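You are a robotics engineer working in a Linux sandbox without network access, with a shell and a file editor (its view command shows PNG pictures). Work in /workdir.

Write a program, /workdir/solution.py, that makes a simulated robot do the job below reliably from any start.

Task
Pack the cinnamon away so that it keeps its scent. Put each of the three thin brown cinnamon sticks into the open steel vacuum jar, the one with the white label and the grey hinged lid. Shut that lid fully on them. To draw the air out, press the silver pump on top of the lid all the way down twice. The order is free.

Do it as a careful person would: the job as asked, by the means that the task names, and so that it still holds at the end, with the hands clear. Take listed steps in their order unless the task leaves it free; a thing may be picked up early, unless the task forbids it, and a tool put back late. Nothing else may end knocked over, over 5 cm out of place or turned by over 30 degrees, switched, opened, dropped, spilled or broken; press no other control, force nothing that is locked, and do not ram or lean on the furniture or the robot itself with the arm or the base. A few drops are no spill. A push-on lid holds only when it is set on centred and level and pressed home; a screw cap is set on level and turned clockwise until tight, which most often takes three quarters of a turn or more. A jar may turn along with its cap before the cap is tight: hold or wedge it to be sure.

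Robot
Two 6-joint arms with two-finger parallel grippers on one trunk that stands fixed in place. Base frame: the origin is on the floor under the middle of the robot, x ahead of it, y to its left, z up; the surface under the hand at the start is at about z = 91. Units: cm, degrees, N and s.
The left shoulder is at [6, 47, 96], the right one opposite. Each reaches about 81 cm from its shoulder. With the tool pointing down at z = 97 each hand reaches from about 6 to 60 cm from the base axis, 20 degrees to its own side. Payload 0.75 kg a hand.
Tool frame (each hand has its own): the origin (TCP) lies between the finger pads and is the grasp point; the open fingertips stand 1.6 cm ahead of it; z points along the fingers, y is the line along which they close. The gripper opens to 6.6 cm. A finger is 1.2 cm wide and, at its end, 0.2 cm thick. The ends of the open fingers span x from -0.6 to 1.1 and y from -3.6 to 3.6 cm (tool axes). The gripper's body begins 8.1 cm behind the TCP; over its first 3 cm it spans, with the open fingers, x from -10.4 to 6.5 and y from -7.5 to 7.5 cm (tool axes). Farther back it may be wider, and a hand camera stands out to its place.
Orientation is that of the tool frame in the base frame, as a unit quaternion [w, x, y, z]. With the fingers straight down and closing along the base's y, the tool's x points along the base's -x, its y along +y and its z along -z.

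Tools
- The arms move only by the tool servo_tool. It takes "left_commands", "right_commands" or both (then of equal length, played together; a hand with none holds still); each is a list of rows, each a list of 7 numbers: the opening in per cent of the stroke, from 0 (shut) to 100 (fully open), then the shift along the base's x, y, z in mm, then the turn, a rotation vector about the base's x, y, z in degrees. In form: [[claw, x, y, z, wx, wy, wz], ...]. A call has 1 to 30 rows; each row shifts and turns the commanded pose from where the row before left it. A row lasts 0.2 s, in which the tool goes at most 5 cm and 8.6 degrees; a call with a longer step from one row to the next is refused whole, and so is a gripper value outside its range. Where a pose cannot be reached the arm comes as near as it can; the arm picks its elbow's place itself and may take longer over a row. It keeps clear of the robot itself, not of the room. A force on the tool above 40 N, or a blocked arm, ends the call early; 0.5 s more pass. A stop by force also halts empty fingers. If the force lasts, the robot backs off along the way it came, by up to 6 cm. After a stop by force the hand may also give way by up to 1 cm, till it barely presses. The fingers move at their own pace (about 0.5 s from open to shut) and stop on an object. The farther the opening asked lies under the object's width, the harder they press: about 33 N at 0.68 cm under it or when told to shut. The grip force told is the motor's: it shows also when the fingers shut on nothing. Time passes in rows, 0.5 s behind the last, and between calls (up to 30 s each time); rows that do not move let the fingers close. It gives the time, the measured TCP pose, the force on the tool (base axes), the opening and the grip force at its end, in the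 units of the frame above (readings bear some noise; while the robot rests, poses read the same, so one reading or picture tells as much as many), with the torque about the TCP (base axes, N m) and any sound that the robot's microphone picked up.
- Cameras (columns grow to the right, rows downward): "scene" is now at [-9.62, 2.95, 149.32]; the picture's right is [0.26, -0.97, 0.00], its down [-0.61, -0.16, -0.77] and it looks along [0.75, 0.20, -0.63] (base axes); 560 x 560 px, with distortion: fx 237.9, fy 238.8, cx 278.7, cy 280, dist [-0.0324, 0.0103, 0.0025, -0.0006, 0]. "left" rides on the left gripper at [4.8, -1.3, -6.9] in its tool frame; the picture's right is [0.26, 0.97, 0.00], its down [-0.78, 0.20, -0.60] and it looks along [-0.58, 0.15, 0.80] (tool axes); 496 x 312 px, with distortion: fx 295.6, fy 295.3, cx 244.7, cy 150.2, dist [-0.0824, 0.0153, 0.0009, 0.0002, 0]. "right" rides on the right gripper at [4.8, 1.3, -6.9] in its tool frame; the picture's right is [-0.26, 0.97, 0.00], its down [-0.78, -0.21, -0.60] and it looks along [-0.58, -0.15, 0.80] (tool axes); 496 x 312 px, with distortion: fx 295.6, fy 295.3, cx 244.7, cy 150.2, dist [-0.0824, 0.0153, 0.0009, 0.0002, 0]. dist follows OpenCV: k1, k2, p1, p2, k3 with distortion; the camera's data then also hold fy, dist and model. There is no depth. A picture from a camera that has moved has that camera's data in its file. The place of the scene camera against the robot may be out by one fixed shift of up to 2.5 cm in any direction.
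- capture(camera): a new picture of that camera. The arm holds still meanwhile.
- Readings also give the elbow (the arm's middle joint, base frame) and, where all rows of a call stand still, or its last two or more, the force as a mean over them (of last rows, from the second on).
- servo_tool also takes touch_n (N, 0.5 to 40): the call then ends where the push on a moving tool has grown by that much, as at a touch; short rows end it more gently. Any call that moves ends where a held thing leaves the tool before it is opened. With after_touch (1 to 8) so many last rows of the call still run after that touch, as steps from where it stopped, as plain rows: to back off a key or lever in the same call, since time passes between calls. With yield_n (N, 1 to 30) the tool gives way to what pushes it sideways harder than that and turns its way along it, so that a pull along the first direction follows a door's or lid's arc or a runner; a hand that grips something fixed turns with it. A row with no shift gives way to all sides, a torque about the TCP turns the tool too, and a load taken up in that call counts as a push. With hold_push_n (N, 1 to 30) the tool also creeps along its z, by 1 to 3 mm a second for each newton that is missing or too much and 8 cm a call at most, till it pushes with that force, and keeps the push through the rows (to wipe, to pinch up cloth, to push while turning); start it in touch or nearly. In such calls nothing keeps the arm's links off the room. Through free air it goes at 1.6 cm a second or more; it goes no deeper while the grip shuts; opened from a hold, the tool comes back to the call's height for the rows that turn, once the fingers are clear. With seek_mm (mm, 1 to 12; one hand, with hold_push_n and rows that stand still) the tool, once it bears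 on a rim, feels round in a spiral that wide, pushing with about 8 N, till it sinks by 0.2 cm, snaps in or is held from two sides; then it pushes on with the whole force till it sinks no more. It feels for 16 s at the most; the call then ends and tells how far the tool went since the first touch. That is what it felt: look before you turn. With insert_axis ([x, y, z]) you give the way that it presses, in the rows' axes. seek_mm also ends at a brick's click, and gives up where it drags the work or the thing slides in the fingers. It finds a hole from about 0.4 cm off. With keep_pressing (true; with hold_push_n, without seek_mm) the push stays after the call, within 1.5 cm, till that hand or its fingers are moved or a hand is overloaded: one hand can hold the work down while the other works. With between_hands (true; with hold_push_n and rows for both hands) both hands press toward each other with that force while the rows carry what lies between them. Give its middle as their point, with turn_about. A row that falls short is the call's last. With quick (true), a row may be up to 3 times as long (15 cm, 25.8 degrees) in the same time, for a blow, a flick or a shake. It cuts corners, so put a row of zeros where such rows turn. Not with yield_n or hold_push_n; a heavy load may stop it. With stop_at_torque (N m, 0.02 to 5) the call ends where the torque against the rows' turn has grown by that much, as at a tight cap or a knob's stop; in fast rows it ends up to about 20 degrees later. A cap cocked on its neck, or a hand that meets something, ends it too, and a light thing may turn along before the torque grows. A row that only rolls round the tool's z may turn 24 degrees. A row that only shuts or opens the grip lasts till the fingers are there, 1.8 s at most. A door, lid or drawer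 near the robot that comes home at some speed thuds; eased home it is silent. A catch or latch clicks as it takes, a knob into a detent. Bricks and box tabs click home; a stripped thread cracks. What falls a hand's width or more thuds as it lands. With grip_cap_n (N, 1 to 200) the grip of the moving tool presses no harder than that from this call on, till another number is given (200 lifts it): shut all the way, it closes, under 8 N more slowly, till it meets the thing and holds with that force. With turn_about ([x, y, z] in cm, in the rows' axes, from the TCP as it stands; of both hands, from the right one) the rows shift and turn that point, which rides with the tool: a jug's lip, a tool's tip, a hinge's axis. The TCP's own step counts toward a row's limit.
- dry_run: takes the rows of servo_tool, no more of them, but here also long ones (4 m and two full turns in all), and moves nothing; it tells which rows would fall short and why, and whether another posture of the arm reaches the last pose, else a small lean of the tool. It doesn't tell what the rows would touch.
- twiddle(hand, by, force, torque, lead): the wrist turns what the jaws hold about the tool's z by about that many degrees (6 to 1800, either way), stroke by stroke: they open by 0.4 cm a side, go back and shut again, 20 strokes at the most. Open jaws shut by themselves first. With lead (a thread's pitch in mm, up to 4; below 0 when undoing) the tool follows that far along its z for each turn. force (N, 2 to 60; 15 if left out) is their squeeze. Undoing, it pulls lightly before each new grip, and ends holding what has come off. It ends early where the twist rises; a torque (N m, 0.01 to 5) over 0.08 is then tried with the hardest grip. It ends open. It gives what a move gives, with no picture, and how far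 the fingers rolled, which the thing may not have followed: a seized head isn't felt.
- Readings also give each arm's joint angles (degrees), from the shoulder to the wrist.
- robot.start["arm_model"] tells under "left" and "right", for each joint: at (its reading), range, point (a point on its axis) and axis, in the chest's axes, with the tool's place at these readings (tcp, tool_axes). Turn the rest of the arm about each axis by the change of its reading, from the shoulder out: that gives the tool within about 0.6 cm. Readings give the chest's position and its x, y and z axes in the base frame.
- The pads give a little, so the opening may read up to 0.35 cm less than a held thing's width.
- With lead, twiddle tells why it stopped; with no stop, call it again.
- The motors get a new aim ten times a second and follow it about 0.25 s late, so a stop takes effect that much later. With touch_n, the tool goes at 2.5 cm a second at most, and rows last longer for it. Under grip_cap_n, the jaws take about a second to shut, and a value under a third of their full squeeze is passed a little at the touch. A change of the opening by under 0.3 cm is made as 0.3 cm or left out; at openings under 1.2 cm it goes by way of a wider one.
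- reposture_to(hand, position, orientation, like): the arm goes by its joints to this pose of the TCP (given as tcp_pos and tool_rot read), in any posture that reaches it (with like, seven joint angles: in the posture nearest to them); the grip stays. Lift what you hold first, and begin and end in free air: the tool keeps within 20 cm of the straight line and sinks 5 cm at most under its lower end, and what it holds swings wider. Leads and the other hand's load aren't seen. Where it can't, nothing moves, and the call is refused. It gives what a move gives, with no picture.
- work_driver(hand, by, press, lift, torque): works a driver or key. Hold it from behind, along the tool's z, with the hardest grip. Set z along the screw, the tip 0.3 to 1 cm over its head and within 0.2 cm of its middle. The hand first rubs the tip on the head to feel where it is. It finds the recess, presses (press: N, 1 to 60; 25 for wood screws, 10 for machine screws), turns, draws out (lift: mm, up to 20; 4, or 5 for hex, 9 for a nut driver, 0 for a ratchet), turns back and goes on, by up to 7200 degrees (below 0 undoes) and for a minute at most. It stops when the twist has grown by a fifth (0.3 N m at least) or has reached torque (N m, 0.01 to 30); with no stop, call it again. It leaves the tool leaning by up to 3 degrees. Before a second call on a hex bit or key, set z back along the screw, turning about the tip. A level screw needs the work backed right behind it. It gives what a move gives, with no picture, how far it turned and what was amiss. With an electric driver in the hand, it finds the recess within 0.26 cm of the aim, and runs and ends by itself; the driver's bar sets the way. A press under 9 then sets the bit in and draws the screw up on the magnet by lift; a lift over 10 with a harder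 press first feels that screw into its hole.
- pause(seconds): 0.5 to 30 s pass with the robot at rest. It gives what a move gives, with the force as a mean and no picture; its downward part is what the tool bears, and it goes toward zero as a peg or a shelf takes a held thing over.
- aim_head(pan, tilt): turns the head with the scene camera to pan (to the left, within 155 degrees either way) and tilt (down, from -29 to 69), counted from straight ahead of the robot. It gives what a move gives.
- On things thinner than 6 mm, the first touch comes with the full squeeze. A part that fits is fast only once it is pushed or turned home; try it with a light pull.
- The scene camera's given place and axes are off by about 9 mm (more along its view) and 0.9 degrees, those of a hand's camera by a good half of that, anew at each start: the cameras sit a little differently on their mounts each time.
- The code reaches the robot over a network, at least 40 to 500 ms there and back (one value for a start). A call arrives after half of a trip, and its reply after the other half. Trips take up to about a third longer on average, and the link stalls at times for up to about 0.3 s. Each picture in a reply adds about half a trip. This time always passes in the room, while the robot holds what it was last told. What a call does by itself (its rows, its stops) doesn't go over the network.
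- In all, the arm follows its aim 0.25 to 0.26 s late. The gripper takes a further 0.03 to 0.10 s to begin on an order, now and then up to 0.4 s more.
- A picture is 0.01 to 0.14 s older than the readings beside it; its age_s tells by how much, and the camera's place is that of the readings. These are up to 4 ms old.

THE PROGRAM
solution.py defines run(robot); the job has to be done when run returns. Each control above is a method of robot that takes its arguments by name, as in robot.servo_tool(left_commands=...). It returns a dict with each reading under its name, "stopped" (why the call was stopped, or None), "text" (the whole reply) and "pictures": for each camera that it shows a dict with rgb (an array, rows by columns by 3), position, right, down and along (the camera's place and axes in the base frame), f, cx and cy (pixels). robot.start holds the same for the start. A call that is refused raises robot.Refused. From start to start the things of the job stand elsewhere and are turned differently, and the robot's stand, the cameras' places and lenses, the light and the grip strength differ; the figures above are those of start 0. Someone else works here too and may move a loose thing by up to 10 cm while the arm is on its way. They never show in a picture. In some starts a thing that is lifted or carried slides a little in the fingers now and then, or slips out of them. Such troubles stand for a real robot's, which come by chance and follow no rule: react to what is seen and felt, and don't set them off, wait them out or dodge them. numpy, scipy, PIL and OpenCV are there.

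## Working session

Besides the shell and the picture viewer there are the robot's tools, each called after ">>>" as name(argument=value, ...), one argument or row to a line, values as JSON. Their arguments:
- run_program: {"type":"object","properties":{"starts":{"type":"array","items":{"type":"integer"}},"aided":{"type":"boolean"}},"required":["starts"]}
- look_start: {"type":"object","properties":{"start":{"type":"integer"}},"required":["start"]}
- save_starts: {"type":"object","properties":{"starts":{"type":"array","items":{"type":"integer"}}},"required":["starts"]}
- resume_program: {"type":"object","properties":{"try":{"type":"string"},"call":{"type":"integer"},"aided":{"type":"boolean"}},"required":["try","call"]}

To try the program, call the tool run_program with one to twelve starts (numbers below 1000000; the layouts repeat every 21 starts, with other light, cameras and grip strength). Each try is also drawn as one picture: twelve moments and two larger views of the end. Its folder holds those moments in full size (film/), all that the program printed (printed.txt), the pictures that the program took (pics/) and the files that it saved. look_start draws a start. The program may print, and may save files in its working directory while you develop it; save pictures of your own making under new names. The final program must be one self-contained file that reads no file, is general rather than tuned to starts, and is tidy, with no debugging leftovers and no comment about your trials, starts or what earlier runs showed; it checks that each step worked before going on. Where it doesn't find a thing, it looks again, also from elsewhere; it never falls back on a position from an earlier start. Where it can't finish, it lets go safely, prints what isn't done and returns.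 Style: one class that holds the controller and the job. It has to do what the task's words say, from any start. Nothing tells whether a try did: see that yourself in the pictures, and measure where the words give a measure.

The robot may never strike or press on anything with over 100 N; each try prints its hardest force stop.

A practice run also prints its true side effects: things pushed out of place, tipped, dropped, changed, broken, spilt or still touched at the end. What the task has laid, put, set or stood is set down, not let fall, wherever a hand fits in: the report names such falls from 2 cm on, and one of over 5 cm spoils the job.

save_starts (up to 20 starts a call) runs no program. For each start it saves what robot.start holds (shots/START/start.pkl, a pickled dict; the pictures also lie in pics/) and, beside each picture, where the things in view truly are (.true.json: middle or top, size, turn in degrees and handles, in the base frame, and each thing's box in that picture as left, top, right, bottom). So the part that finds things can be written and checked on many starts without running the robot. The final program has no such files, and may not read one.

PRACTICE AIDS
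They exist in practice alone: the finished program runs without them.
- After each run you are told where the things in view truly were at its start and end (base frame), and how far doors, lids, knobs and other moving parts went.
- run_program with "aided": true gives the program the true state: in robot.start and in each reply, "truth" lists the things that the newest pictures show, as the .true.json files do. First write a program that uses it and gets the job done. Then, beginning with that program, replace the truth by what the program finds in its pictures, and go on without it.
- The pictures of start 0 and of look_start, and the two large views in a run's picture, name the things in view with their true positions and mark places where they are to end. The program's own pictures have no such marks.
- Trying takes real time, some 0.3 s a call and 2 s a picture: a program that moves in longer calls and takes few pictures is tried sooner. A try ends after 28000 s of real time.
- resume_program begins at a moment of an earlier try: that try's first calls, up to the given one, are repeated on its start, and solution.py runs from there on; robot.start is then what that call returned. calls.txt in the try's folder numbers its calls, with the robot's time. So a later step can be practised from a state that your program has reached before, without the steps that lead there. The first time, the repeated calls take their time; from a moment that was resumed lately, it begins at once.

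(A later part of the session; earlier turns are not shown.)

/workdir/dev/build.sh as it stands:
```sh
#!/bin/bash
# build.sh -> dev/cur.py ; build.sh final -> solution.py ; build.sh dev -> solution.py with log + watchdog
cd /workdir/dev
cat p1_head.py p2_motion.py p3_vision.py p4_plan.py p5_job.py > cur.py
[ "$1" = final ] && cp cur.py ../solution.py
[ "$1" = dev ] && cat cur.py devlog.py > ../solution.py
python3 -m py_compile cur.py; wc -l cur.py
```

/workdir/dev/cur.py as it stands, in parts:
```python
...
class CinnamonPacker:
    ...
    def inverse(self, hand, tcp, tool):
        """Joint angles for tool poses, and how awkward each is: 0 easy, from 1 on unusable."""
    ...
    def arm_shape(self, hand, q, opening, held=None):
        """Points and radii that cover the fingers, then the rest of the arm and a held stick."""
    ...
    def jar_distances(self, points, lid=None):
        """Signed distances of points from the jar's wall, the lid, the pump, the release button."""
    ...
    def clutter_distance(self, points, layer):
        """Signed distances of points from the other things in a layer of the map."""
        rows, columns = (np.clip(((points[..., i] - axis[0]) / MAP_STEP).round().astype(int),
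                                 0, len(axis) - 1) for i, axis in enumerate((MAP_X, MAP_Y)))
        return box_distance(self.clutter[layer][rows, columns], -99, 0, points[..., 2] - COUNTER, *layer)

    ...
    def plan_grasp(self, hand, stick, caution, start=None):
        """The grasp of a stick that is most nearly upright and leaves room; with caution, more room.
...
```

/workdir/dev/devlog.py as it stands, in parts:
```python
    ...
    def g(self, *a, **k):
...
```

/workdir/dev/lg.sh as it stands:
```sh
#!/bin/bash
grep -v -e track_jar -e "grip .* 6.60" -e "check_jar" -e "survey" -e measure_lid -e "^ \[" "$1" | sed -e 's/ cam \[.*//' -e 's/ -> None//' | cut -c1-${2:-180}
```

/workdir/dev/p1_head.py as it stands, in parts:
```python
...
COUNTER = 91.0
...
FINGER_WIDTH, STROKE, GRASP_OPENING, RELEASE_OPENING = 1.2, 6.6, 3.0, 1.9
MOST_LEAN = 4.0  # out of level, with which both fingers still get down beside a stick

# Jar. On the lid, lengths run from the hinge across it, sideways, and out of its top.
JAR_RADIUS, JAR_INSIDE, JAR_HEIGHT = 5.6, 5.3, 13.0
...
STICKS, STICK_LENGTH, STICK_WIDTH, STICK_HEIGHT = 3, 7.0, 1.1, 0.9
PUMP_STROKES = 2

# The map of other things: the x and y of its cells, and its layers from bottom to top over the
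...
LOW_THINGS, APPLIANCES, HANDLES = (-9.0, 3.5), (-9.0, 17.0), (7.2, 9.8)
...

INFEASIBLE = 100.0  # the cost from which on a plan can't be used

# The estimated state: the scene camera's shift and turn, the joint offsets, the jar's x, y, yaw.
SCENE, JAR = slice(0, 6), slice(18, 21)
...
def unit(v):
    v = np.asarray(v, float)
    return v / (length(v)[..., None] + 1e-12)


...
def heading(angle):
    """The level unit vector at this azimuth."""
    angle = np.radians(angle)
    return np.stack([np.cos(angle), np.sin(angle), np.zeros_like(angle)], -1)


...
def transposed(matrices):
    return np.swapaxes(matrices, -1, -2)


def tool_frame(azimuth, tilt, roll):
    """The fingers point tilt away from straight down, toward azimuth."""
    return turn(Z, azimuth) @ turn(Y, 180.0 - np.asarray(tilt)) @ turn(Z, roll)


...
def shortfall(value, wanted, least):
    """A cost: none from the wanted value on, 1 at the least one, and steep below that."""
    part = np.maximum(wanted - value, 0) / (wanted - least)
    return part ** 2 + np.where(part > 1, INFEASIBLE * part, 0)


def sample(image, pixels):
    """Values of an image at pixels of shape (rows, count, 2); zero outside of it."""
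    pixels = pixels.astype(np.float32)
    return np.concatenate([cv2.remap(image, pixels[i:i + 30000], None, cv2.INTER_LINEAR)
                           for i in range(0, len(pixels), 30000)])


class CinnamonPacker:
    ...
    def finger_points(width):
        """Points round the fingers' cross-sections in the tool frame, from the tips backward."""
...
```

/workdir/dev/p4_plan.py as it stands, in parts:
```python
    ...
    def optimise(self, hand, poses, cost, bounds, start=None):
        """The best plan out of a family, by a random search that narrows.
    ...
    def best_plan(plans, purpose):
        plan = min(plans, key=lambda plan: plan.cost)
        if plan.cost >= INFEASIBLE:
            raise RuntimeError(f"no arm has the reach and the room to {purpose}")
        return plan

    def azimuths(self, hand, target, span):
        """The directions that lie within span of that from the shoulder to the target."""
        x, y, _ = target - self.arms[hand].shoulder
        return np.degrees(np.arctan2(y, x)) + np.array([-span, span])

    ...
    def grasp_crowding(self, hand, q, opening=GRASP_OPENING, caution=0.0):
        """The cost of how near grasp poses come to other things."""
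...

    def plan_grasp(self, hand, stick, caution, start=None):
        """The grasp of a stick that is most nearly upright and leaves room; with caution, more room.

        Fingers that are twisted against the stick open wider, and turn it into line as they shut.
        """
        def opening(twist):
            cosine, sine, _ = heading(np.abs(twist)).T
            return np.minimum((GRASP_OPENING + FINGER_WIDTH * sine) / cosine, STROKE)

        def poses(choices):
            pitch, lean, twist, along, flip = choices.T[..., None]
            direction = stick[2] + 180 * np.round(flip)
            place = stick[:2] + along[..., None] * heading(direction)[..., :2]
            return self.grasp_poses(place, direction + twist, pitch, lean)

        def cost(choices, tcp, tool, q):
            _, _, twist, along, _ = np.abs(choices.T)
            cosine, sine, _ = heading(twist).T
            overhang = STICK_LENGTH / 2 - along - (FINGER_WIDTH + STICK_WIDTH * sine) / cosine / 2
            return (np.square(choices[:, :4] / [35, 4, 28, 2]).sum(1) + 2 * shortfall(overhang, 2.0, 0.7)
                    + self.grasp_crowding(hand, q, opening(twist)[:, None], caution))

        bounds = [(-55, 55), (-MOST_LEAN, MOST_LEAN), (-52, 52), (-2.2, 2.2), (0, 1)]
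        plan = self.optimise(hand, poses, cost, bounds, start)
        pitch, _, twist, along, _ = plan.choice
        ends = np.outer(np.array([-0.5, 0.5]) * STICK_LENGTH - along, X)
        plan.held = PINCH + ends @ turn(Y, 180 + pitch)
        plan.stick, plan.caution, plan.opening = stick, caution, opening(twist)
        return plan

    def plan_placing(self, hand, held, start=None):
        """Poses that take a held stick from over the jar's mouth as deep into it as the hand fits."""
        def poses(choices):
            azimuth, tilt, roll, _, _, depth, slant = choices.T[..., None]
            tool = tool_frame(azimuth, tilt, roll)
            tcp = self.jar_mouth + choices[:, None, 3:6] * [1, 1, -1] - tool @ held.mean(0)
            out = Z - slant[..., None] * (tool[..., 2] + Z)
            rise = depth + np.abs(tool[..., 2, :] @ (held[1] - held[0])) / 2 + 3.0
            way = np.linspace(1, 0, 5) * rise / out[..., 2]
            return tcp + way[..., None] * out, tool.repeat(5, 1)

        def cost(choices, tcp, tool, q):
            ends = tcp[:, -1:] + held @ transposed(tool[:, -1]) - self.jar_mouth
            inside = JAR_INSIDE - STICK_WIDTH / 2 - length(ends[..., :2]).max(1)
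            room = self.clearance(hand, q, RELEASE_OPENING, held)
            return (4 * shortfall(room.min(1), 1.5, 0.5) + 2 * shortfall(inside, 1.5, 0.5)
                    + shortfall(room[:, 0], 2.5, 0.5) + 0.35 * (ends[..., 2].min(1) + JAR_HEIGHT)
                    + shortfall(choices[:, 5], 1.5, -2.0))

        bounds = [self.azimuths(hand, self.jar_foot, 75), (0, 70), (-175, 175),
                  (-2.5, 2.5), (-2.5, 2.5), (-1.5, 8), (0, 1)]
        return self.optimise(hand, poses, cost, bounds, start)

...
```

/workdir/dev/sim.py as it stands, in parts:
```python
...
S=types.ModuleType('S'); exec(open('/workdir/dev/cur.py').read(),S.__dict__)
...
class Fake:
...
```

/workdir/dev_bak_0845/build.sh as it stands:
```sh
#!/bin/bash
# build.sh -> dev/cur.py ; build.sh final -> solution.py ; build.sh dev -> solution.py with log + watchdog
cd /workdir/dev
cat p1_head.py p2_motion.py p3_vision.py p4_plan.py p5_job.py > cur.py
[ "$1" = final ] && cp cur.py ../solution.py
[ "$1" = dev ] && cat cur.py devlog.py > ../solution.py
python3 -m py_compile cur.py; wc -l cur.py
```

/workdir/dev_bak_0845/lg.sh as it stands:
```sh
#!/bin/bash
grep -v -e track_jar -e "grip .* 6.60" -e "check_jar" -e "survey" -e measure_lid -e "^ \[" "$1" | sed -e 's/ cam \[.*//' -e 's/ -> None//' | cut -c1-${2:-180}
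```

```bash
cd /workdir; cat > dev/t_touch.py <<'EOF'
import sys,re,glob
for f in sorted(glob.glob(f'/workdir/runs/{sys.argv[1]}_start*/log.txt')):
    L=open(f).read().split('\n'); out=[]
    for i,l in enumerate(L):
        if '> press' in l and '0.25' in l:
            j=i
            while '<press' not in L[j] and '! press' not in L[j]: j+=1
            k=i
            while k>0 and 'plan_grasp' not in L[k]: k-=1
            pl=re.search(r'<(\w+) cost ([\d.]+) \[(.*?)\]',L[k])
            z=lambda s:(lambda m: m.group(1).split()[2] if m else '?')(re.search(r'tip \[(.*?)\]',s))
            F=lambda s:(lambda m: m.group(1).split(',')[2] if m else '?')(re.search(r'F \[(.*?)\]',s))
            zs=[z(s) for s in L[i+1:j]]
            rest=[]
            for s in L[j+1:j+12]:
                if 'follow ' in s: rest.append('z'+z(s)+'/F'+F(s).strip())
                if 'grip' in s: rest.append('g'+s.split()[-1])
                if '> ' in s and 'press' not in s and '->' not in s: break
                if 'missed' in s: rest.append('MISS'); break
            print(f.split('/')[-2][4:],pl.group(1)[0],' '.join(pl.group(3).split()[:3]),'|',' '.join(zs),'F',F(L[j-1]),'|',' '.join(rest))
EOF
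python3 dev/t_touch.py 013
```

```text
start42 l -0.1 -0. 0.1 | 91. 91. F  17.9 | z91.05/F-4.3 g1.51 g0.78 z94.98/F-9.3
start42 r -9.1 -0. -2.6 | 90.96 90.91 F  16.2 | z91./F-8.2 g1.51 g0.68 z94.92/F-9.4
start42 l -40.4 0.3 30.3 | 91.51 91.55 F  19.2 | z91.66/F-5.9 g1.48 g0.81 z94.01/F-8.5
start43 r 0.1 -0. 0. | 91.01 90.89 90.91 F  18.9 | z91.17/F-7.5 g1.5 g0.85 z95.12/F-8.9
start43 l 1.5 0. -0.5 | 90.95 90.96 F  18.0 | z91.17/F-7.8 g1.5 g0.74 z95.04/F-9.5
start43 l 35.2 0.1 -16.7 | 91.23 91.24 F  12.2 | z91.24/F-9.4 g1.5 g0.84 z94.48/F-1.8
start46 l -0.4 0. -0.1 | 91. 90.99 F  18.3 | z91.06/F-7.9 g1.5 g0.76 z94.93/F-8.8
start46 r -0.2 0. -0. | 91.1 91.1 F  20.1 | z91.1/F-8.0 g1.5 g0.8 z94.95/F-9.0
start46 l -26.3 -4. -52. | 91.53 91.48 F  20.0 | z92.04/F-6.0 g1.5 g0.0 g6.42 z94.37/F-4.1 MISS
start47 l -0.3 0. 0.3 | 90.99 91.07 F  19.1 | z91.07/F-8.5 g1.5 g0.66 z94.85/F-9.5
start47 l 35.5 0.3 -16.5 | 91.5 91.56 F  14.4 | z91.57/F-9.3 g1.53 g0.77 z94.39/F-7.4
start47 r 32.3 -2.6 26.6 | 91.11 91.09 F  11.1 | z91.12/F-9.1 g1.5 g0.77 z94.3/F-2.0
start50 l -6.1 0. -2.3 | 91.11 91.09 F  18.3 | z91.46/F-6.3 g1.49 g0.84 z95.12/F-8.1
start50 r 30.8 -0.4 12.7 | 91.25 91.22 F  17.1 | z91.29/F-8.7 g1.49 g0.77 z94.41/F-10.3
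start50 l 36.4 1.5 -35.6 | 91.24 91.24 F  10.3 | z91.37/F-5.2 g1.49 g0.0 g4.54 z94.46/F-2.3 MISS
start50 l 37. 0.2 -19.1 | 91.14 91.2 F  9.2 | z91.27/F-6.8 g1.49 g0.84 z94.4/F-2.5
start50 l 37. 0.2 -19.1 | 107.07 107.03 F  17.8 | z110.94/F-11.4
start50 l 37. 0.2 -19.1 | 107.06 107.09 F  16.6 | z110.92/F-12.6
start52 l 0.1 -0. 0.3 | 90.88 90.83 F  14.3 | z91.02/F-7.5 g1.5 g0.78 z95.05/F-8.4
start52 l -5.6 0. -0. | 90.96 90.73 90.67 F  11.7 | z90.76/F-8.8 g1.45 g0.74 z95.31/F-9.0
start52 r 34.5 0.7 1.6 | 91.16 91.14 F  11.7 | z91.15/F-8.2 g1.5 g0.76 z94.28/F-3.5
start54 l -0.5 0. 0. | 90.88 90.88 F  19.2 | z90.88/F-8.4 g1.48 g0.86 z94.74/F-9.6
start54 l -15.1 0.2 1.6 | 90.99 90.98 F  16.8 | z91.16/F-8.2 g1.48 g0.9 z94.61/F-9.5
start54 r 37.6 -0.1 -24.7 | 91.21 91.17 F  13.2 | z91.28/F-8.4 g1.44 g0.82 z94.41/F-2.7
start59 l -0.3 -0. 0.4 | 90.96 90.96 F  17.5 | z91.21/F-3.3 g1.5 g0.75 z95.21/F-9.7
start59 l 15.5 0.1 -10.1 | 91.11 91.11 F  17.5 | z91.34/F-7.1 g1.46 g0.82 z94.72/F-7.7
start59 r -32.8 -0.6 -29.6 | 91.08 90.96 90.96 F  14.9 | z91./F-5.6 g1.5 g0.78 z94.53/F-2.3
start60 r -0.4 0. 0.2 | 91.09 91.08 F  11.8 | z91.23/F-8.0 g1.5 g0.92 z95.03/F-10.1
start60 l -0.3 -0. 0.2 | 91.04 91.1 F  20.0 | z91.3/F-6.5 g1.5 g0.88 z94.82/F-8.1
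start60 l 0.1 0. -0. | 91.07 91.07 F  21.8 | z91.07/F-8.2 g1.45 g0.88 z94.94/F-9.1
start61 l 16.2 0.1 -7. | 90.92 90.94 F  11.2 | z90.92/F-8.9 g1.51 g0.9 z94.71/F-9.5
start61 r 22.2 -0.2 10.9 | 90.97 91.01 F  12.3 | z91.16/F-8.3 g1.51 g0.9 z94.69/F-9.2
start61 l -41.5 -0. -39.2 | 91.36 91.31 F  9.7 | z91.29/F-7.1 g1.48 g0.92 z93.9/F-9.2
start62 l -0.3 0. 0. | 91.01 91.03 F  16.6 | z91.03/F-8.4 g1.5 g0.69 z95.02/F-8.5
start62 l -2.6 1.5 0.3 | 91.05 91.08 F  15.8 | z91.38/F-8.4 g1.45 g0.81 z95.02/F-8.5
start62 l 33.1 -0.2 19. | 91.13 91.12 F  11.6 | z91.27/F-9.3 g1.5 g0.79 z94.37/F-2.8
start67 l 0.2 0. 0.2 | 90.94 90.9 F  16.8 | z91.01/F-5.8 g1.5 g0.73 z94.93/F-9.0
start67 r -0.1 -0. 0.2 | 91.02 91.04 F  18.5 | z91.24/F-7.8 g1.5 g0.8 z94.97/F-9.4
start67 l -25.9 -4. -52. | 91.43 91.4 F  20.0 | z91.66/F-6.6 g1.5 g0.0 g6.37 z94.46/F-3.8 MISS
start67 l 35.9 1.7 -49.6 | 91.37 91.29 F  13.8 | z91.46/F-8.3 g1.5 g0.66 z94.34/F-3.4
```

```bash
cd /workdir; dev/lg.sh runs/013_start46/log.txt 200 | grep -e TRUE -e plan_grasp -e "find_sticks" -e '^!' | head -50; grep TRUE runs/013_start67/log.txt | head -12; grep TRUE runs/013_start50/log.txt | head -14
```

```text
    TRUE cinnamon stick [45.0, 13.1, 91.4] 229.0
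    TRUE vacuum jar [36.9, 1.0, 97.5] 14.0
    TRUE cinnamon stick [39.1, 24.9, 91.4] 182.0
    TRUE cinnamon stick [33.1, -14.3, 91.4] 34.0
    TRUE vacuum jar lid [45.7, 3.2, 109.6] 90
  find_sticks <scene#12> -> [[38.23 25.06  2.36  1.  ] [ 32.68 -13.85  34.35   0.96] [44.23 13.39 47.6   0.94]] 
  plan_grasp left [38.23 25.06  2.36  1.  ] -> <left cost 0.0 [-0.4  0.  -0.1 -0.   0.2]> 
  plan_grasp right [38.23 25.06  2.36  1.  ] -> <right cost 747.9 [-45.5   4.   52.   -1.1   0.3]> 
  plan_grasp left [ 32.68 -13.85  34.35   0.96] -> <left cost 10.0 [-45.   -3.9 -52.    0.1   0.4]> 
  plan_grasp right [ 32.68 -13.85  34.35   0.96] -> <right cost 0.0 [ 0.1 -0.   0.3 -0.   0. ]> 
  plan_grasp left [44.23 13.39 47.6   0.94] -> <left cost 9.4 [-25.2  -4.  -52.    1.    0. ]> 
  plan_grasp right [44.23 13.39 47.6   0.94] -> <right cost 1103.6 [-45.3  -2.1   9.1  -2.    0.3]> 
    find_sticks <left#14> [38.23 25.06  2.36  1.  ] -> [[38.57 25.23  1.64  1.  ]] 
    plan_grasp left [38.57 25.23  1.64  1.  ] -> <left cost 0.0 [-0.4  0.  -0.1 -0.   0.2]> 
      TRUE cinnamon stick [36.3, 2.3, 109.1] 142.0
      TRUE cinnamon stick [37.3, 1.5, 103.0] 142.0
    TRUE cinnamon stick [38.7, 1.5, 92.0] 294.0
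  find_sticks <scene#18> -> [[ 32.74 -13.81  32.89   0.97] [44.37 13.48 46.66  0.95]] 
  plan_grasp left [ 32.74 -13.81  32.89   0.97] -> <left cost 9.3 [-44.2  -3.2 -52.    0.    0.1]> 
  plan_grasp right [ 32.74 -13.81  32.89   0.97] -> <right cost 0.0 [-0.   0.1  0.  -0.   0.1]> 
  plan_grasp left [44.37 13.48 46.66  0.95] -> <left cost 8.7 [-24.8  -4.  -52.    0.9   0.1]> 
  plan_grasp right [44.37 13.48 46.66  0.95] -> <right cost 1110.8 [-47.9   3.9   1.9  -2.    0.5]> 
    find_sticks <right#20> [ 32.74 -13.81  32.89   0.97] -> [[ 33.17 -13.72  34.54   1.  ]] 
    plan_grasp right [ 33.17 -13.72  34.54   1.  ] -> <right cost 0.0 [-0.2  0.  -0.   0.   0. ]> 
      TRUE cinnamon stick [36.1, 0.8, 109.2] 53.0
      TRUE cinnamon stick [36.8, 1.1, 103.4] 54.0
    TRUE cinnamon stick [38.7, 1.5, 92.0] 122.0
    TRUE cinnamon stick [36.4, 0.7, 92.5] 83.0
  find_sticks <scene#24> -> [[44.5  13.51 47.63  0.97]] 
  plan_grasp left [44.5  13.51 47.63  0.97] -> <left cost 9.5 [-24.2  -4.  -52.    0.9   0.3]> 
  plan_grasp right [44.5  13.51 47.63  0.97] -> <right cost 1101.0 [-46.1  -1.7   8.7  -1.8   0.3]> 
    find_sticks <left#26> [44.5  13.51 47.63  0.97] -> [[44.84 13.7  50.63  0.95]] 
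    plan_grasp left [44.84 13.7  50.63  0.95] -> <left cost 9.9 [-26.3  -4.  -52.    1.    0.4]> 
! pack_stick: the fingers have missed the stick
    TRUE cinnamon stick [45.1, 12.5, 91.4] 229.0
  find_sticks <scene#27> -> [[44.58 12.82 48.73  0.98]] 
  plan_grasp left [44.58 12.82 48.73  0.98] -> <left cost 695.8 [16.7 -2.4 24.8 -1.7  0.2]> 
  plan_grasp right [44.58 12.82 48.73  0.98] -> <right cost 913.3 [-41.6  -3.4   9.6  -1.8   0.5]> 
! pack_stick: no arm has the reach and the room to take a stick
  find_sticks <scene#28> -> [[44.56 12.78 47.98  0.97]] 
  plan_grasp left [44.56 12.78 47.98  0.97] -> <left cost 654.8 [17.3 -2.6 28.8 -1.5  0. ]> 
  plan_grasp right [44.56 12.78 47.98  0.97] -> <right cost 817.6 [-48.1  -1.3   0.3  -1.4   0.4]> 
! pack_stick: no arm has the reach and the room to take a stick
  find_sticks <scene#29> -> [[44.59 12.92 46.3   0.98]] 
    find_sticks <right#30> -> [] 
    find_sticks <left#31> -> [[44.69 12.99 49.78  1.  ]] 
    find_sticks <right#32> -> [] 
    find_sticks <right#33> -> [] 
    find_sticks <left#34> -> [[44.92 13.03 48.95  0.86]] 
    find_sticks <left#35> -> [[44.93 13.25 47.13  0.98]] 
    TRUE cinnamon stick [45.0, 13.1, 91.4] 229.0
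    TRUE vacuum jar [36.9, 1.0, 97.5] 14.0
    TRUE cinnamon stick [39.1, 24.9, 91.4] 182.0
    TRUE cinnamon stick [33.1, -14.3, 91.4] 34.0
    TRUE vacuum jar lid [45.7, 3.2, 109.6] 90
      TRUE cinnamon stick [36.2, 2.3, 109.3] 306.0
      TRUE cinnamon stick [36.5, 1.5, 102.9] 305.0
    TRUE cinnamon stick [37.5, 0.1, 91.9] 305.0
      TRUE cinnamon stick [35.9, -0.4, 108.8] 55.0
      TRUE cinnamon stick [37.2, 0.9, 103.0] 56.0
    TRUE cinnamon stick [36.0, 0.3, 92.7] 28.0
    TRUE cinnamon stick [44.8, 12.6, 91.4] 199.0
    TRUE cinnamon stick [46.3, 3.8, 91.4] 24.0
    TRUE vacuum jar [39.3, -10.4, 97.5] 53.0
    TRUE cinnamon stick [41.2, 23.9, 91.4] 115.0
    TRUE cinnamon stick [37.0, -20.8, 91.4] 180.0
    TRUE vacuum jar lid [44.8, -3.1, 109.6] 90
      TRUE cinnamon stick [36.3, -8.6, 110.6] 324.0
      TRUE cinnamon stick [39.3, -10.2, 105.7] 322.0
    TRUE cinnamon stick [40.0, -7.3, 91.9] 171.0
      TRUE cinnamon stick [37.5, -11.2, 110.2] 8.0
      TRUE cinnamon stick [40.4, -10.7, 100.6] 31.0
    TRUE cinnamon stick [40.3, -10.7, 91.9] 11.0
    TRUE cinnamon stick [46.6, 3.6, 91.4] 3.0
      TRUE cinnamon stick [34.9, -8.0, 109.4] 137.0
      TRUE cinnamon stick [38.7, -11.5, 102.7] 138.0
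```

```bash
cd /workdir; cat dev/t_hover.py | head -30; cat dev/data.py; cat > dev/t_hard.py <<'EOF'
import sys; A=sys.argv; sys.argv=['x']; exec(open('/workdir/dev/sim.py').read().split("if __name__")[0])
np.set_printoptions(suppress=True, precision=1, linewidth=200)
f=Fake(4,0); c=f.w
for x in ([45,13.1,49],[45.1,12.5,49],[45.1,12.0,49],[45.1,12.5,30],[45.1,12.5,70],[45.1,12.5,90],[43,14.5,49],[47,10.5,49]):
    t=time.time(); ps=[c.plan_grasp('left',np.r_[x,1.],0) for _ in range(6)]
    p=min(ps,key=lambda p:p.cost)
    P,r=c.arm_shape(p.hand,p.q,p.opening); hd=(c.clutter_distance(P,S.HANDLES)-r).min(); jd=(np.minimum.reduce(c.jar_distances(P))-r).min()
    print(x,np.array([p.cost for p in ps]),p.choice,'h %.1f j %.1f aw %.2f'%(hd,jd,c.inverse('left',p.tcp,p.tool)[1].max()),'%.1fs'%((time.time()-t)/6))
EOF
OMP_NUM_THREADS=1 timeout 300 python3 dev/t_hard.py
```

```text
import sys,re,os; sys.path.insert(0,'/workdir/dev')
from views import *
def dataset(pat):
    out=[]
    for d in sorted(glob.glob(f'/workdir/runs/{pat}_start*')):
        run=os.path.basename(d)
        try: V=load(run)
        except Exception as e: continue
        L=open(d+'/log.txt').read()
        for m in re.finditer(r'find_sticks <(left|right)#(\d+)>( 0\.45| \[)?',L):
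            n=int(m.group(2)); v=V[n]
            if not m.group(3) or not v['truth']: continue
            c,view=build(v); tip=c.fingertip(v['cam'])
            T=[np.r_[t['centre'][:2],t['yaw']+90.] for t in v['truth'] if 'cinnamon' in t['name'] and t['centre'][2]<91.7]
            if not T: continue
            t=min(T,key=lambda t:np.linalg.norm(t[:2]-tip[:2]))
            if np.linalg.norm(t[:2]-tip[:2])<7: out.append((run,n,c,view,t))
    return out
def err(s,t):
    d=np.r_[s[:2]-t[:2],0]@S.turn(S.Z,t[2]); return np.array([d[0],d[1],(s[2]-t[2]+90)%180-90])
if __name__=='__main__':
    D=dataset(sys.argv[1]); E=[]; N=[]
    for run,n,c,view,t in D:
        st=c.find_sticks(view,t+np.random.default_rng(n).normal(size=3)*.7,-9); s=min(st,key=lambda s:np.linalg.norm(s[:2]-t[:2]),default=np.zeros(4)); e=err(s,t); E.append(np.r_[e,s[3]]); N+=[x[3] for x in st if np.abs(err(x,s))[1]>1]
        if s[3]<0.75 or abs(e[0])>1.1 or abs(e[2])>5: print(run,n,view.camera,t,'err',e,'score %.2f'%s[3])
    print('neg',np.sort(N)[-6:]); E=np.array(E); ok=np.abs(E[:,:2]).max(1)<4; print(len(E),'rms',np.sqrt((E[ok,:3]**2).mean(0)),'mean',E[ok].mean(0))
import json,glob,cv2,pickle,numpy as np,os
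def loadpic(f):
    d=json.load(open(f[:-4]+'.json'));d={k:(np.array(v) if isinstance(v,list) else v) for k,v in d.items()}
    d['rgb']=cv2.imread(f)[...,::-1].copy(); d['file']=f; return d
def truth(n):
    n%=21; th={}
    for m in (n,n+21):
        for f in glob.glob(f'/workdir/shots/{m}/pics/*.true.json'):
            for t in json.load(open(f))['things']: th[(t['name'],tuple(t['centre']))]=t
    th=list(th.values()); j=[t for t in th if t['name']=='vacuum jar'][0]; l=[t for t in th if t['name']=='vacuum jar lid'][0]
    d=np.array(l['handles'][0][:2])-j['centre'][:2]
    return dict(jar=np.array([*j['centre'][:2],np.degrees(np.arctan2(d[1],d[0])),110.]),sticks=[np.array([*t['centre'][:2],(t['yaw']+90)%180]) for t in th if 'cinn' in t['name']],things=th)
def montage(T,cols,name='/workdir/dev/m.png'):
    T=list(T)
    while len(T)%cols: T.append(T[0]*0)
    cv2.imwrite(name,np.vstack([np.hstack(T[i:i+cols]) for i in range(0,len(T),cols)])[...,::-1])
def scatter(x,y,t,name):
    im=np.full((400,500,3),255,np.uint8); f=lambda v,a,n:(20+(v-a.min())/(np.ptp(a)+1e-9)*(n-40))
    for a,ax in((x,0),(y,1)):
        for g in np.arange(np.ceil(a.min()*10),a.max()*10)/10:
            if ax==0: u=int(f(g,x,500)); cv2.line(im,(u,0),(u,400),(220,)*3); cv2.putText(im,'%.1f'%g,(u,395),0,.35,(0,0,0))
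            else: u=400-int(f(g,y,400)); cv2.line(im,(0,u),(500,u),(220,)*3); cv2.putText(im,'%.1f'%g,(0,u),0,.35,(0,0,0))
    for a,b,k in zip(f(x,x,500),400-f(y,y,400),t): cv2.circle(im,(int(a),int(b)),2,(0,160,0) if k else (255,0,0),-1)
    cv2.putText(im,name,(40,14),0,.5,(0,0,255)); return im
[45, 13.1, 49] [ 9.3  9.4 12.2  9.4  9.3  9.3] [-25.   -4.  -52.    0.9   0.3] h 2.0 j 1.0 aw 0.00 0.5s
[45.1, 12.5, 49] [227.5  14.6  14.6  14.6  14.6 233.7] [-48.9  -4.   52.   -0.5   0.9] h 0.0 j 5.5 aw 0.00 0.5s
[45.1, 12.0, 49] [325.1 305.3 224.8 324.4  16.3 224.5] [-49.3  -4.   52.   -1.1   1. ] h 0.0 j 5.5 aw 0.00 0.4s
[45.1, 12.5, 30] [6.6 6.6 6.6 6.6 6.6 6.6] [-33.9  -4.  -46.5   0.7   0.4] h 1.8 j 1.3 aw 0.00 0.4s
[45.1, 12.5, 70] [9.3 9.2 9.3 9.4 9.3 9.4] [-44.5  -3.2  44.7  -0.3   0.8] h 0.3 j 4.2 aw 0.05 0.4s
[45.1, 12.5, 90] [7.2 7.2 7.3 7.3 7.3 7.2] [-42.8  -2.8  29.8  -1.7   0.5] h 1.0 j 5.0 aw 0.27 0.4s
[43, 14.5, 49] [5.5 5.5 5.2 5.5 5.5 5.2] [-1.1 -3.9 18.9 -0.5  0.2] h 0.3 j 1.8 aw 0.00 0.4s
[47, 10.5, 49] [810.5 775.9 780.8 779.7 811.1 779.1] [-36.   -0.1  47.2  -1.2   1. ] h -1.0 j 1.8 aw 0.00 0.4s
```

```bash
cd /workdir; cp -r dev dev_bak_1055; python3 - <<'EOF'
import re
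p='dev/p4_plan.py'; s=open(p).read()
old=s[s.index("        bounds = [(-55, 55), (-MOST_LEAN, MOST_LEAN), (-52, 52), (-2.2, 2.2), (0, 1)]\n"):s.index("        pitch, _, twist, along, _ = plan.choice\n")]
new='''        def search(twists, flips):
            bounds = [(-55, 55), (-MOST_LEAN, MOST_LEAN), twists, (-2.2, 2.2), flips]
            return self.optimise(hand, poses, cost, bounds, start)

        plan = search((-MOST_TWIST, MOST_TWIST), (0, 1))
        if thorough and plan.cost > EASY_GRASP:
            start = None
            plan = cheapest([plan] + [search(twists, (flip, flip)) for flip in (0, 1)
                                      for twists in ((-MOST_TWIST, 0), (0, MOST_TWIST))])
'''
s=s.replace(old,new)
s=s.replace("def plan_grasp(self, hand, stick, caution, start=None):","def plan_grasp(self, hand, stick, caution, start=None, thorough=False):")
s=s.replace('''        plan = min(plans, key=lambda plan: plan.cost)
        if plan.cost >= INFEASIBLE:''','''        plan = cheapest(plans)
        if plan.cost >= INFEASIBLE:''')
s=s.replace('''    def plan_placing(self''','''    def plan_nudging(self, hand, spot, way):
        """Poses in which the shut fingers come down short of a spot and slide along a way past it."""
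        tips = self.finger_points(0)[:36]

        def poses(choices):
            tool = tool_frame(*choices.T[..., None])
            placed = tips @ transposed(tool)
            ahead, lowest = (placed @ unit(way)).max(-1)[..., None], placed[..., 2:].min(-2)
            front = spot - ahead * unit(way) - lowest * Z
            return front + np.array([3 * Z, 0 * Z, way, way + 3 * Z]) - unit(way) * [[1], [1], [0], [0]], tool.repeat(4, 1)

        def cost(choices, tcp, tool, q):
            return (choices[:, 1] / 30) ** 2 + self.grasp_crowding(hand, q, 0)

        return self.optimise(hand, poses, cost, [self.azimuths(hand, spot, 90), (0, 50), (-175, 175)])

    def plan_placing(self''')
open(p,'w').write(s)
p='dev/p1_head.py'; s=open(p).read()
s=s.replace('''MOST_LEAN = 4.0  # out of level, with which both fingers still get down beside a stick
''','''MOST_LEAN = 4.0  # out of level, with which both fingers still get down beside a stick
MOST_TWIST = 52.0  # out of line with a stick, with which the open fingers still clear it
''')
s=s.replace('''INFEASIBLE = 100.0  # the cost from which on a plan can't be used
''','''INFEASIBLE = 100.0  # the cost from which on a plan can't be used
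EASY_GRASP = 6.0  # the cost up to which a grasp is taken without looking for a better way
''')
s=s.replace('''def sample(image''','''def cheapest(plans):
    return min(plans, key=lambda plan: plan.cost)


def sample(image''')
open(p,'w').write(s)
EOF
cat > dev/t_nudge.py <<'EOF'
import sys; A=sys.argv; sys.argv=['x']; exec(open('/workdir/dev/sim.py').read().split("if __name__")[0])
np.set_printoptions(suppress=True, precision=1, linewidth=200)
f=Fake(4,0); c=f.w
for x in ([45,13.1,49],[45.1,12.0,49],[47,10.5,49]):
    x=np.r_[x,1.]; t=time.time(); p=c.plan_grasp('left',x,0,thorough=True); print(x,p.cost,p.choice,time.time()-t)
    for end in (-1,1):
        for side in (-1,1):
            ax=end*S.heading(x[2]); way=3.5*side*np.cross(S.Z,ax); mid=np.r_[x[:2],91.]
            spot=mid+1.8*ax-.55*S.unit(way); pivot=mid-3.5*ax; nax=S.unit(mid+1.8*ax+way-pivot); y=np.r_[(pivot+3.5*nax)[:2],np.degrees(np.arctan2(nax[1],nax[0])),1]
            n=S.cheapest([c.plan_nudging(h,spot,way) for h in S.HANDS]); g=S.cheapest([c.plan_grasp(h,y,0) for h in S.HANDS])
            P,r=c.arm_shape(n.hand,n.q,0); hd=(c.clutter_distance(P,S.HANDLES)-r).min(); jd=(np.minimum.reduce(c.jar_distances(P))-r).min()
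            print('  ',end,side,y,'nudge',n.hand,'%.1f'%n.cost,n.choice,'h %.1f j %.1f'%(hd,jd),'grasp %.1f'%g.cost,g.choice)
EOF
dev/build.sh; OMP_NUM_THREADS=1 timeout 300 python3 dev/t_nudge.py
```

```text
1317 cur.py
[45.  13.1 49.   1. ] 9.32122279651194 [-25.   -4.  -52.    0.9   0.3] 2.918992757797241
   -1 -1 [  43.9   14.8 -164.4    1. ] nudge left 5.8 [ -35.4   35.4 -111.3] h 0.9 j 1.0 grasp 1.4 [-20.6  -1.  -25.    0.6   0.9]
   -1 1 [ 46.8  12.3 -97.6   1. ] nudge left 3.3 [ -26.5   36.9 -118.2] h 1.7 j 1.3 grasp 10.3 [-46.9  -2.7  23.6  -1.6   0.3]
   1 -1 [46.1 11.4 15.6  1. ] nudge left 5.5 [  -6.2   44.5 -123.1] h 0.4 j 2.1 grasp 9.0 [-38.8  -4.  -37.9   0.5   0.2]
   1 1 [43.2 13.9 82.4  1. ] nudge left 638.6 [-14.8  47.5 -75.2] h -0.5 j 1.2 grasp 3.1 [35.2 -1.4 23.2 -0.2  0.3]
[45.1 12.  49.   1. ] 219.70055143064883 [-49.2  -3.6  52.   -1.1   0.9] 2.778118848800659
   -1 -1 [  44.    13.7 -164.4    1. ] nudge left 9.3 [ -44.6   37.2 -116. ] h 0.4 j 0.8 grasp 2.6 [-24.8  -2.3 -30.9   0.5   0.5]
   -1 1 [ 46.9  11.2 -97.6   1. ] nudge left 5.8 [ -30.5   39.  -123.7] h 1.5 j 0.9 grasp 14.1 [-48.9  -0.6  41.4  -1.    0.2]
   1 -1 [46.2 10.3 15.6  1. ] nudge left 6.1 [ -14.2   45.9 -127.3] h 0.4 j 1.9 grasp 13.7 [-39.9  -4.  -49.8   0.2   0.1]
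   1 1 [43.3 12.8 82.4  1. ] nudge left 641.4 [ -10.3   47.7 -114. ] h -0.5 j 1.2 grasp 3.6 [35.2 -0.9 31.2  0.2  0.4]
[47.  10.5 49.   1. ] 776.296110376937 [-36.2  -0.   52.   -0.9   1. ] 2.276892900466919
   -1 -1 [  45.9   12.2 -164.4    1. ] nudge left 772.5 [ -57.7   46.9 -112.5] h -1.0 j 1.6 grasp 6.1 [-38.1  -3.9 -35.2   0.4   0.8]
   -1 1 [ 48.8   9.7 -97.6   1. ] nudge left 12.6 [ -27.    50.  -126.3] h 1.0 j 0.6 grasp 774.1 [-36.1  -0.   42.2  -1.    0.2]
   1 -1 [48.1  8.8 15.6  1. ] nudge left 733.5 [-21.9  47.5 -89.3] h -0.9 j 1.5 grasp 796.4 [-31.2  -3.6 -49.2   0.9   0. ]
   1 1 [45.2 11.3 82.4  1. ] nudge left 732.8 [-18.2  46.5 -89.9] h -0.9 j 1.6 grasp 10.2 [-45.4  -4.   35.7  -1.3   0.7]
```

```bash
cd /workdir; python3 - <<'EOF'
p='dev/p4_plan.py'; s=open(p).read()
old=s[s.index("    def plan_nudging("):s.index("    def plan_placing(")]
new='''    def plan_nudging(self, hand, stick, end, side):
        """Poses in which the shut fingers come down beside one end of a stick and swing it round the other."""
        axis, push = end * heading(stick[2]), side * heading(stick[2] + 90)
        pivot = np.r_[stick[:2], COUNTER] - STICK_LENGTH / 2 * axis
        tips = self.finger_points(0)[:36]

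        def poses(choices):
            tool = tool_frame(*choices.T[:3, :, None])
            placed = tips @ transposed(tool)
            ahead = (placed @ push).max(-1)[..., None] + STICK_WIDTH / 2
            tcp = pivot + choices[:, None, 3:] * axis - ahead * push - placed[..., 2:].min(-2) * Z
            shifts = np.outer([-0.9, -0.9, NUDGE, NUDGE], push)
            return tcp + shifts - np.array([[3.5], [0], [0], [3.5]]) * tool[..., 2], tool.repeat(4, 1)

        def swung(choices):
            return unit(choices[..., 3:] * axis + NUDGE * push)

        def cost(choices, tcp, tool, q):
            ends = pivot + STICK_LENGTH * swung(choices)
            room = np.minimum.reduce([self.jar_distances(ends)[0], ends[:, 0] - self.counter_edge,
                                      self.clutter_distance(ends, LOW_THINGS) + 2])
            return ((choices[:, 1] / 40) ** 2 + (choices[:, 3] - 5.2) ** 2 / 3 + shortfall(room, 2.5, 0.8)
                    + self.grasp_crowding(hand, q, 0))

        plan = self.optimise(hand, poses, cost, [self.azimuths(hand, pivot, 90), (0, 52), (-175, 175), (4.2, 6.2)])
        x, y, _ = swung(plan.choice)
        plan.outcome = np.r_[pivot[:2] + STICK_LENGTH / 2 * np.array([x, y]), np.degrees(np.arctan2(y, x))]
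        return plan

'''
s=s.replace(old,new); open(p,'w').write(s)
p='dev/p1_head.py'; s=open(p).read()
s=s.replace('''PUMP_STROKES = 2
''','''NUDGE = 3.2  # how far a stick that can't be gripped where it lies is pushed
PUMP_STROKES = 2
''')
open(p,'w').write(s)
EOF
cat > dev/t_nudge.py <<'EOF'
import sys; A=sys.argv; sys.argv=['x']; exec(open('/workdir/dev/sim.py').read().split("if __name__")[0])
np.set_printoptions(suppress=True, precision=1, linewidth=200)
f=Fake(4,0); c=f.w
for x in ([45,13.1,49],[45.1,12.0,49],[47,10.5,49]):
    x=np.r_[x,1.]; t=time.time(); p=c.plan_grasp('left',x,0,thorough=True); print(x,p.cost,p.choice,time.time()-t)
    for end in (-1,1):
        for side in (-1,1):
            n=S.cheapest([c.plan_nudging(h,x,end,side) for h in S.HANDS]); y=n.outcome; g=S.cheapest([c.plan_grasp(h,y,0) for h in S.HANDS])
            P,r=c.arm_shape(n.hand,n.q,0); hd=(c.clutter_distance(P,S.HANDLES)-r).min(); jd=(np.minimum.reduce(c.jar_distances(P))-r).min()
            print('  ',end,side,y,'nudge',n.hand,'%.1f'%n.cost,n.choice,'h %.1f j %.1f'%(hd,jd),'grasp %.1f'%g.cost,g.choice)
EOF
dev/build.sh; OMP_NUM_THREADS=1 timeout 300 python3 dev/t_nudge.py
```

```text
1331 cur.py
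[45.  13.1 49.   1. ] 9.32122279651194 [-25.   -4.  -52.    0.9   0.3] 3.1882662773132324
   -1 -1 [ 47.   12.3 -94.6] nudge left 1.4 [ -22.1   33.8 -116.5    4.3] h 1.5 j 1.9 grasp 10.1 [-46.8  -3.   25.2  -1.5   0.3]
   -1 1 [  43.9   15.  -168. ] nudge left 3.0 [ -21.    45.5 -127.     4.2] h 1.7 j 1.8 grasp 1.1 [-19.8  -0.8 -21.6   0.3   0.6]
   1 -1 [46.1 11.4 15.1] nudge left 1.2 [-14.2  40.8 -91.4   4.8] h 1.8 j 2.1 grasp 9.2 [-39.8  -3.2 -39.9   0.3   0. ]
   1 1 [43.  13.9 84.5] nudge left 2.7 [ -15.4   38.7 -101.9    4.5] h 1.0 j 1.9 grasp 2.7 [35.2 -0.9 17.2 -0.   0.4]
[45.1 12.  49.   1. ] 16.298246134133358 [-49.3  -3.9  52.   -1.1   1. ] 3.041527271270752
   -1 -1 [ 47.   11.2 -96.5] nudge left 2.4 [ -29.1   35.2 -127.2    4.7] h 1.1 j 1.8 grasp 266.3 [-48.7  -3.9  37.3  -2.    0.4]
   -1 1 [  44.    13.9 -168.3] nudge left 5.3 [ -28.5   36.4 -119.1    4.2] h 0.6 j 1.3 grasp 2.0 [-23.9  -2.  -28.    0.5   0.6]
   1 -1 [46.2 10.3 16.3] nudge left 1.6 [ -16.5   37.4 -101.9    5. ] h 1.3 j 2.0 grasp 13.3 [ 38.9   3.5 -52.    0.    0.6]
   1 1 [43.2 12.8 84. ] nudge left 4.1 [ -19.4   37.9 -105.5    4.6] h 0.6 j 1.6 grasp 3.3 [34.9 -0.9 26.8  0.4  0.4]
[47.  10.5 49.   1. ] 776.2925564545288 [-36.2  -0.   52.   -0.9   0.7] 1.7577061653137207
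   -1 -1 [ 49.    9.7 -95.1] nudge left 6.9 [ -32.1   38.2 -120.1    4.4] h 0.3 j 1.3 grasp 775.0 [-36.3   0.1  45.1  -1.    0.3]
   -1 1 [  45.9   12.4 -167.3] nudge left 468.3 [ -25.    43.2 -116.5    4.4] h 0.2 j 0.5 grasp 5.3 [-37.   -4.  -31.8   0.4   0.7]
   1 -1 [48.1  8.7 13.1] nudge left 5.9 [ -21.    38.8 -105.5    4.4] h 0.2 j 1.6 grasp 813.4 [-32.7  -3.2 -52.    1.1   0.1]
   1 1 [45.1 11.3 83. ] nudge left 520.6 [-20.5  48.6 -87.6   4.8] h 0.0 j 0.5 grasp 10.3 [-45.   -3.6  33.3  -1.5   0.9]
```

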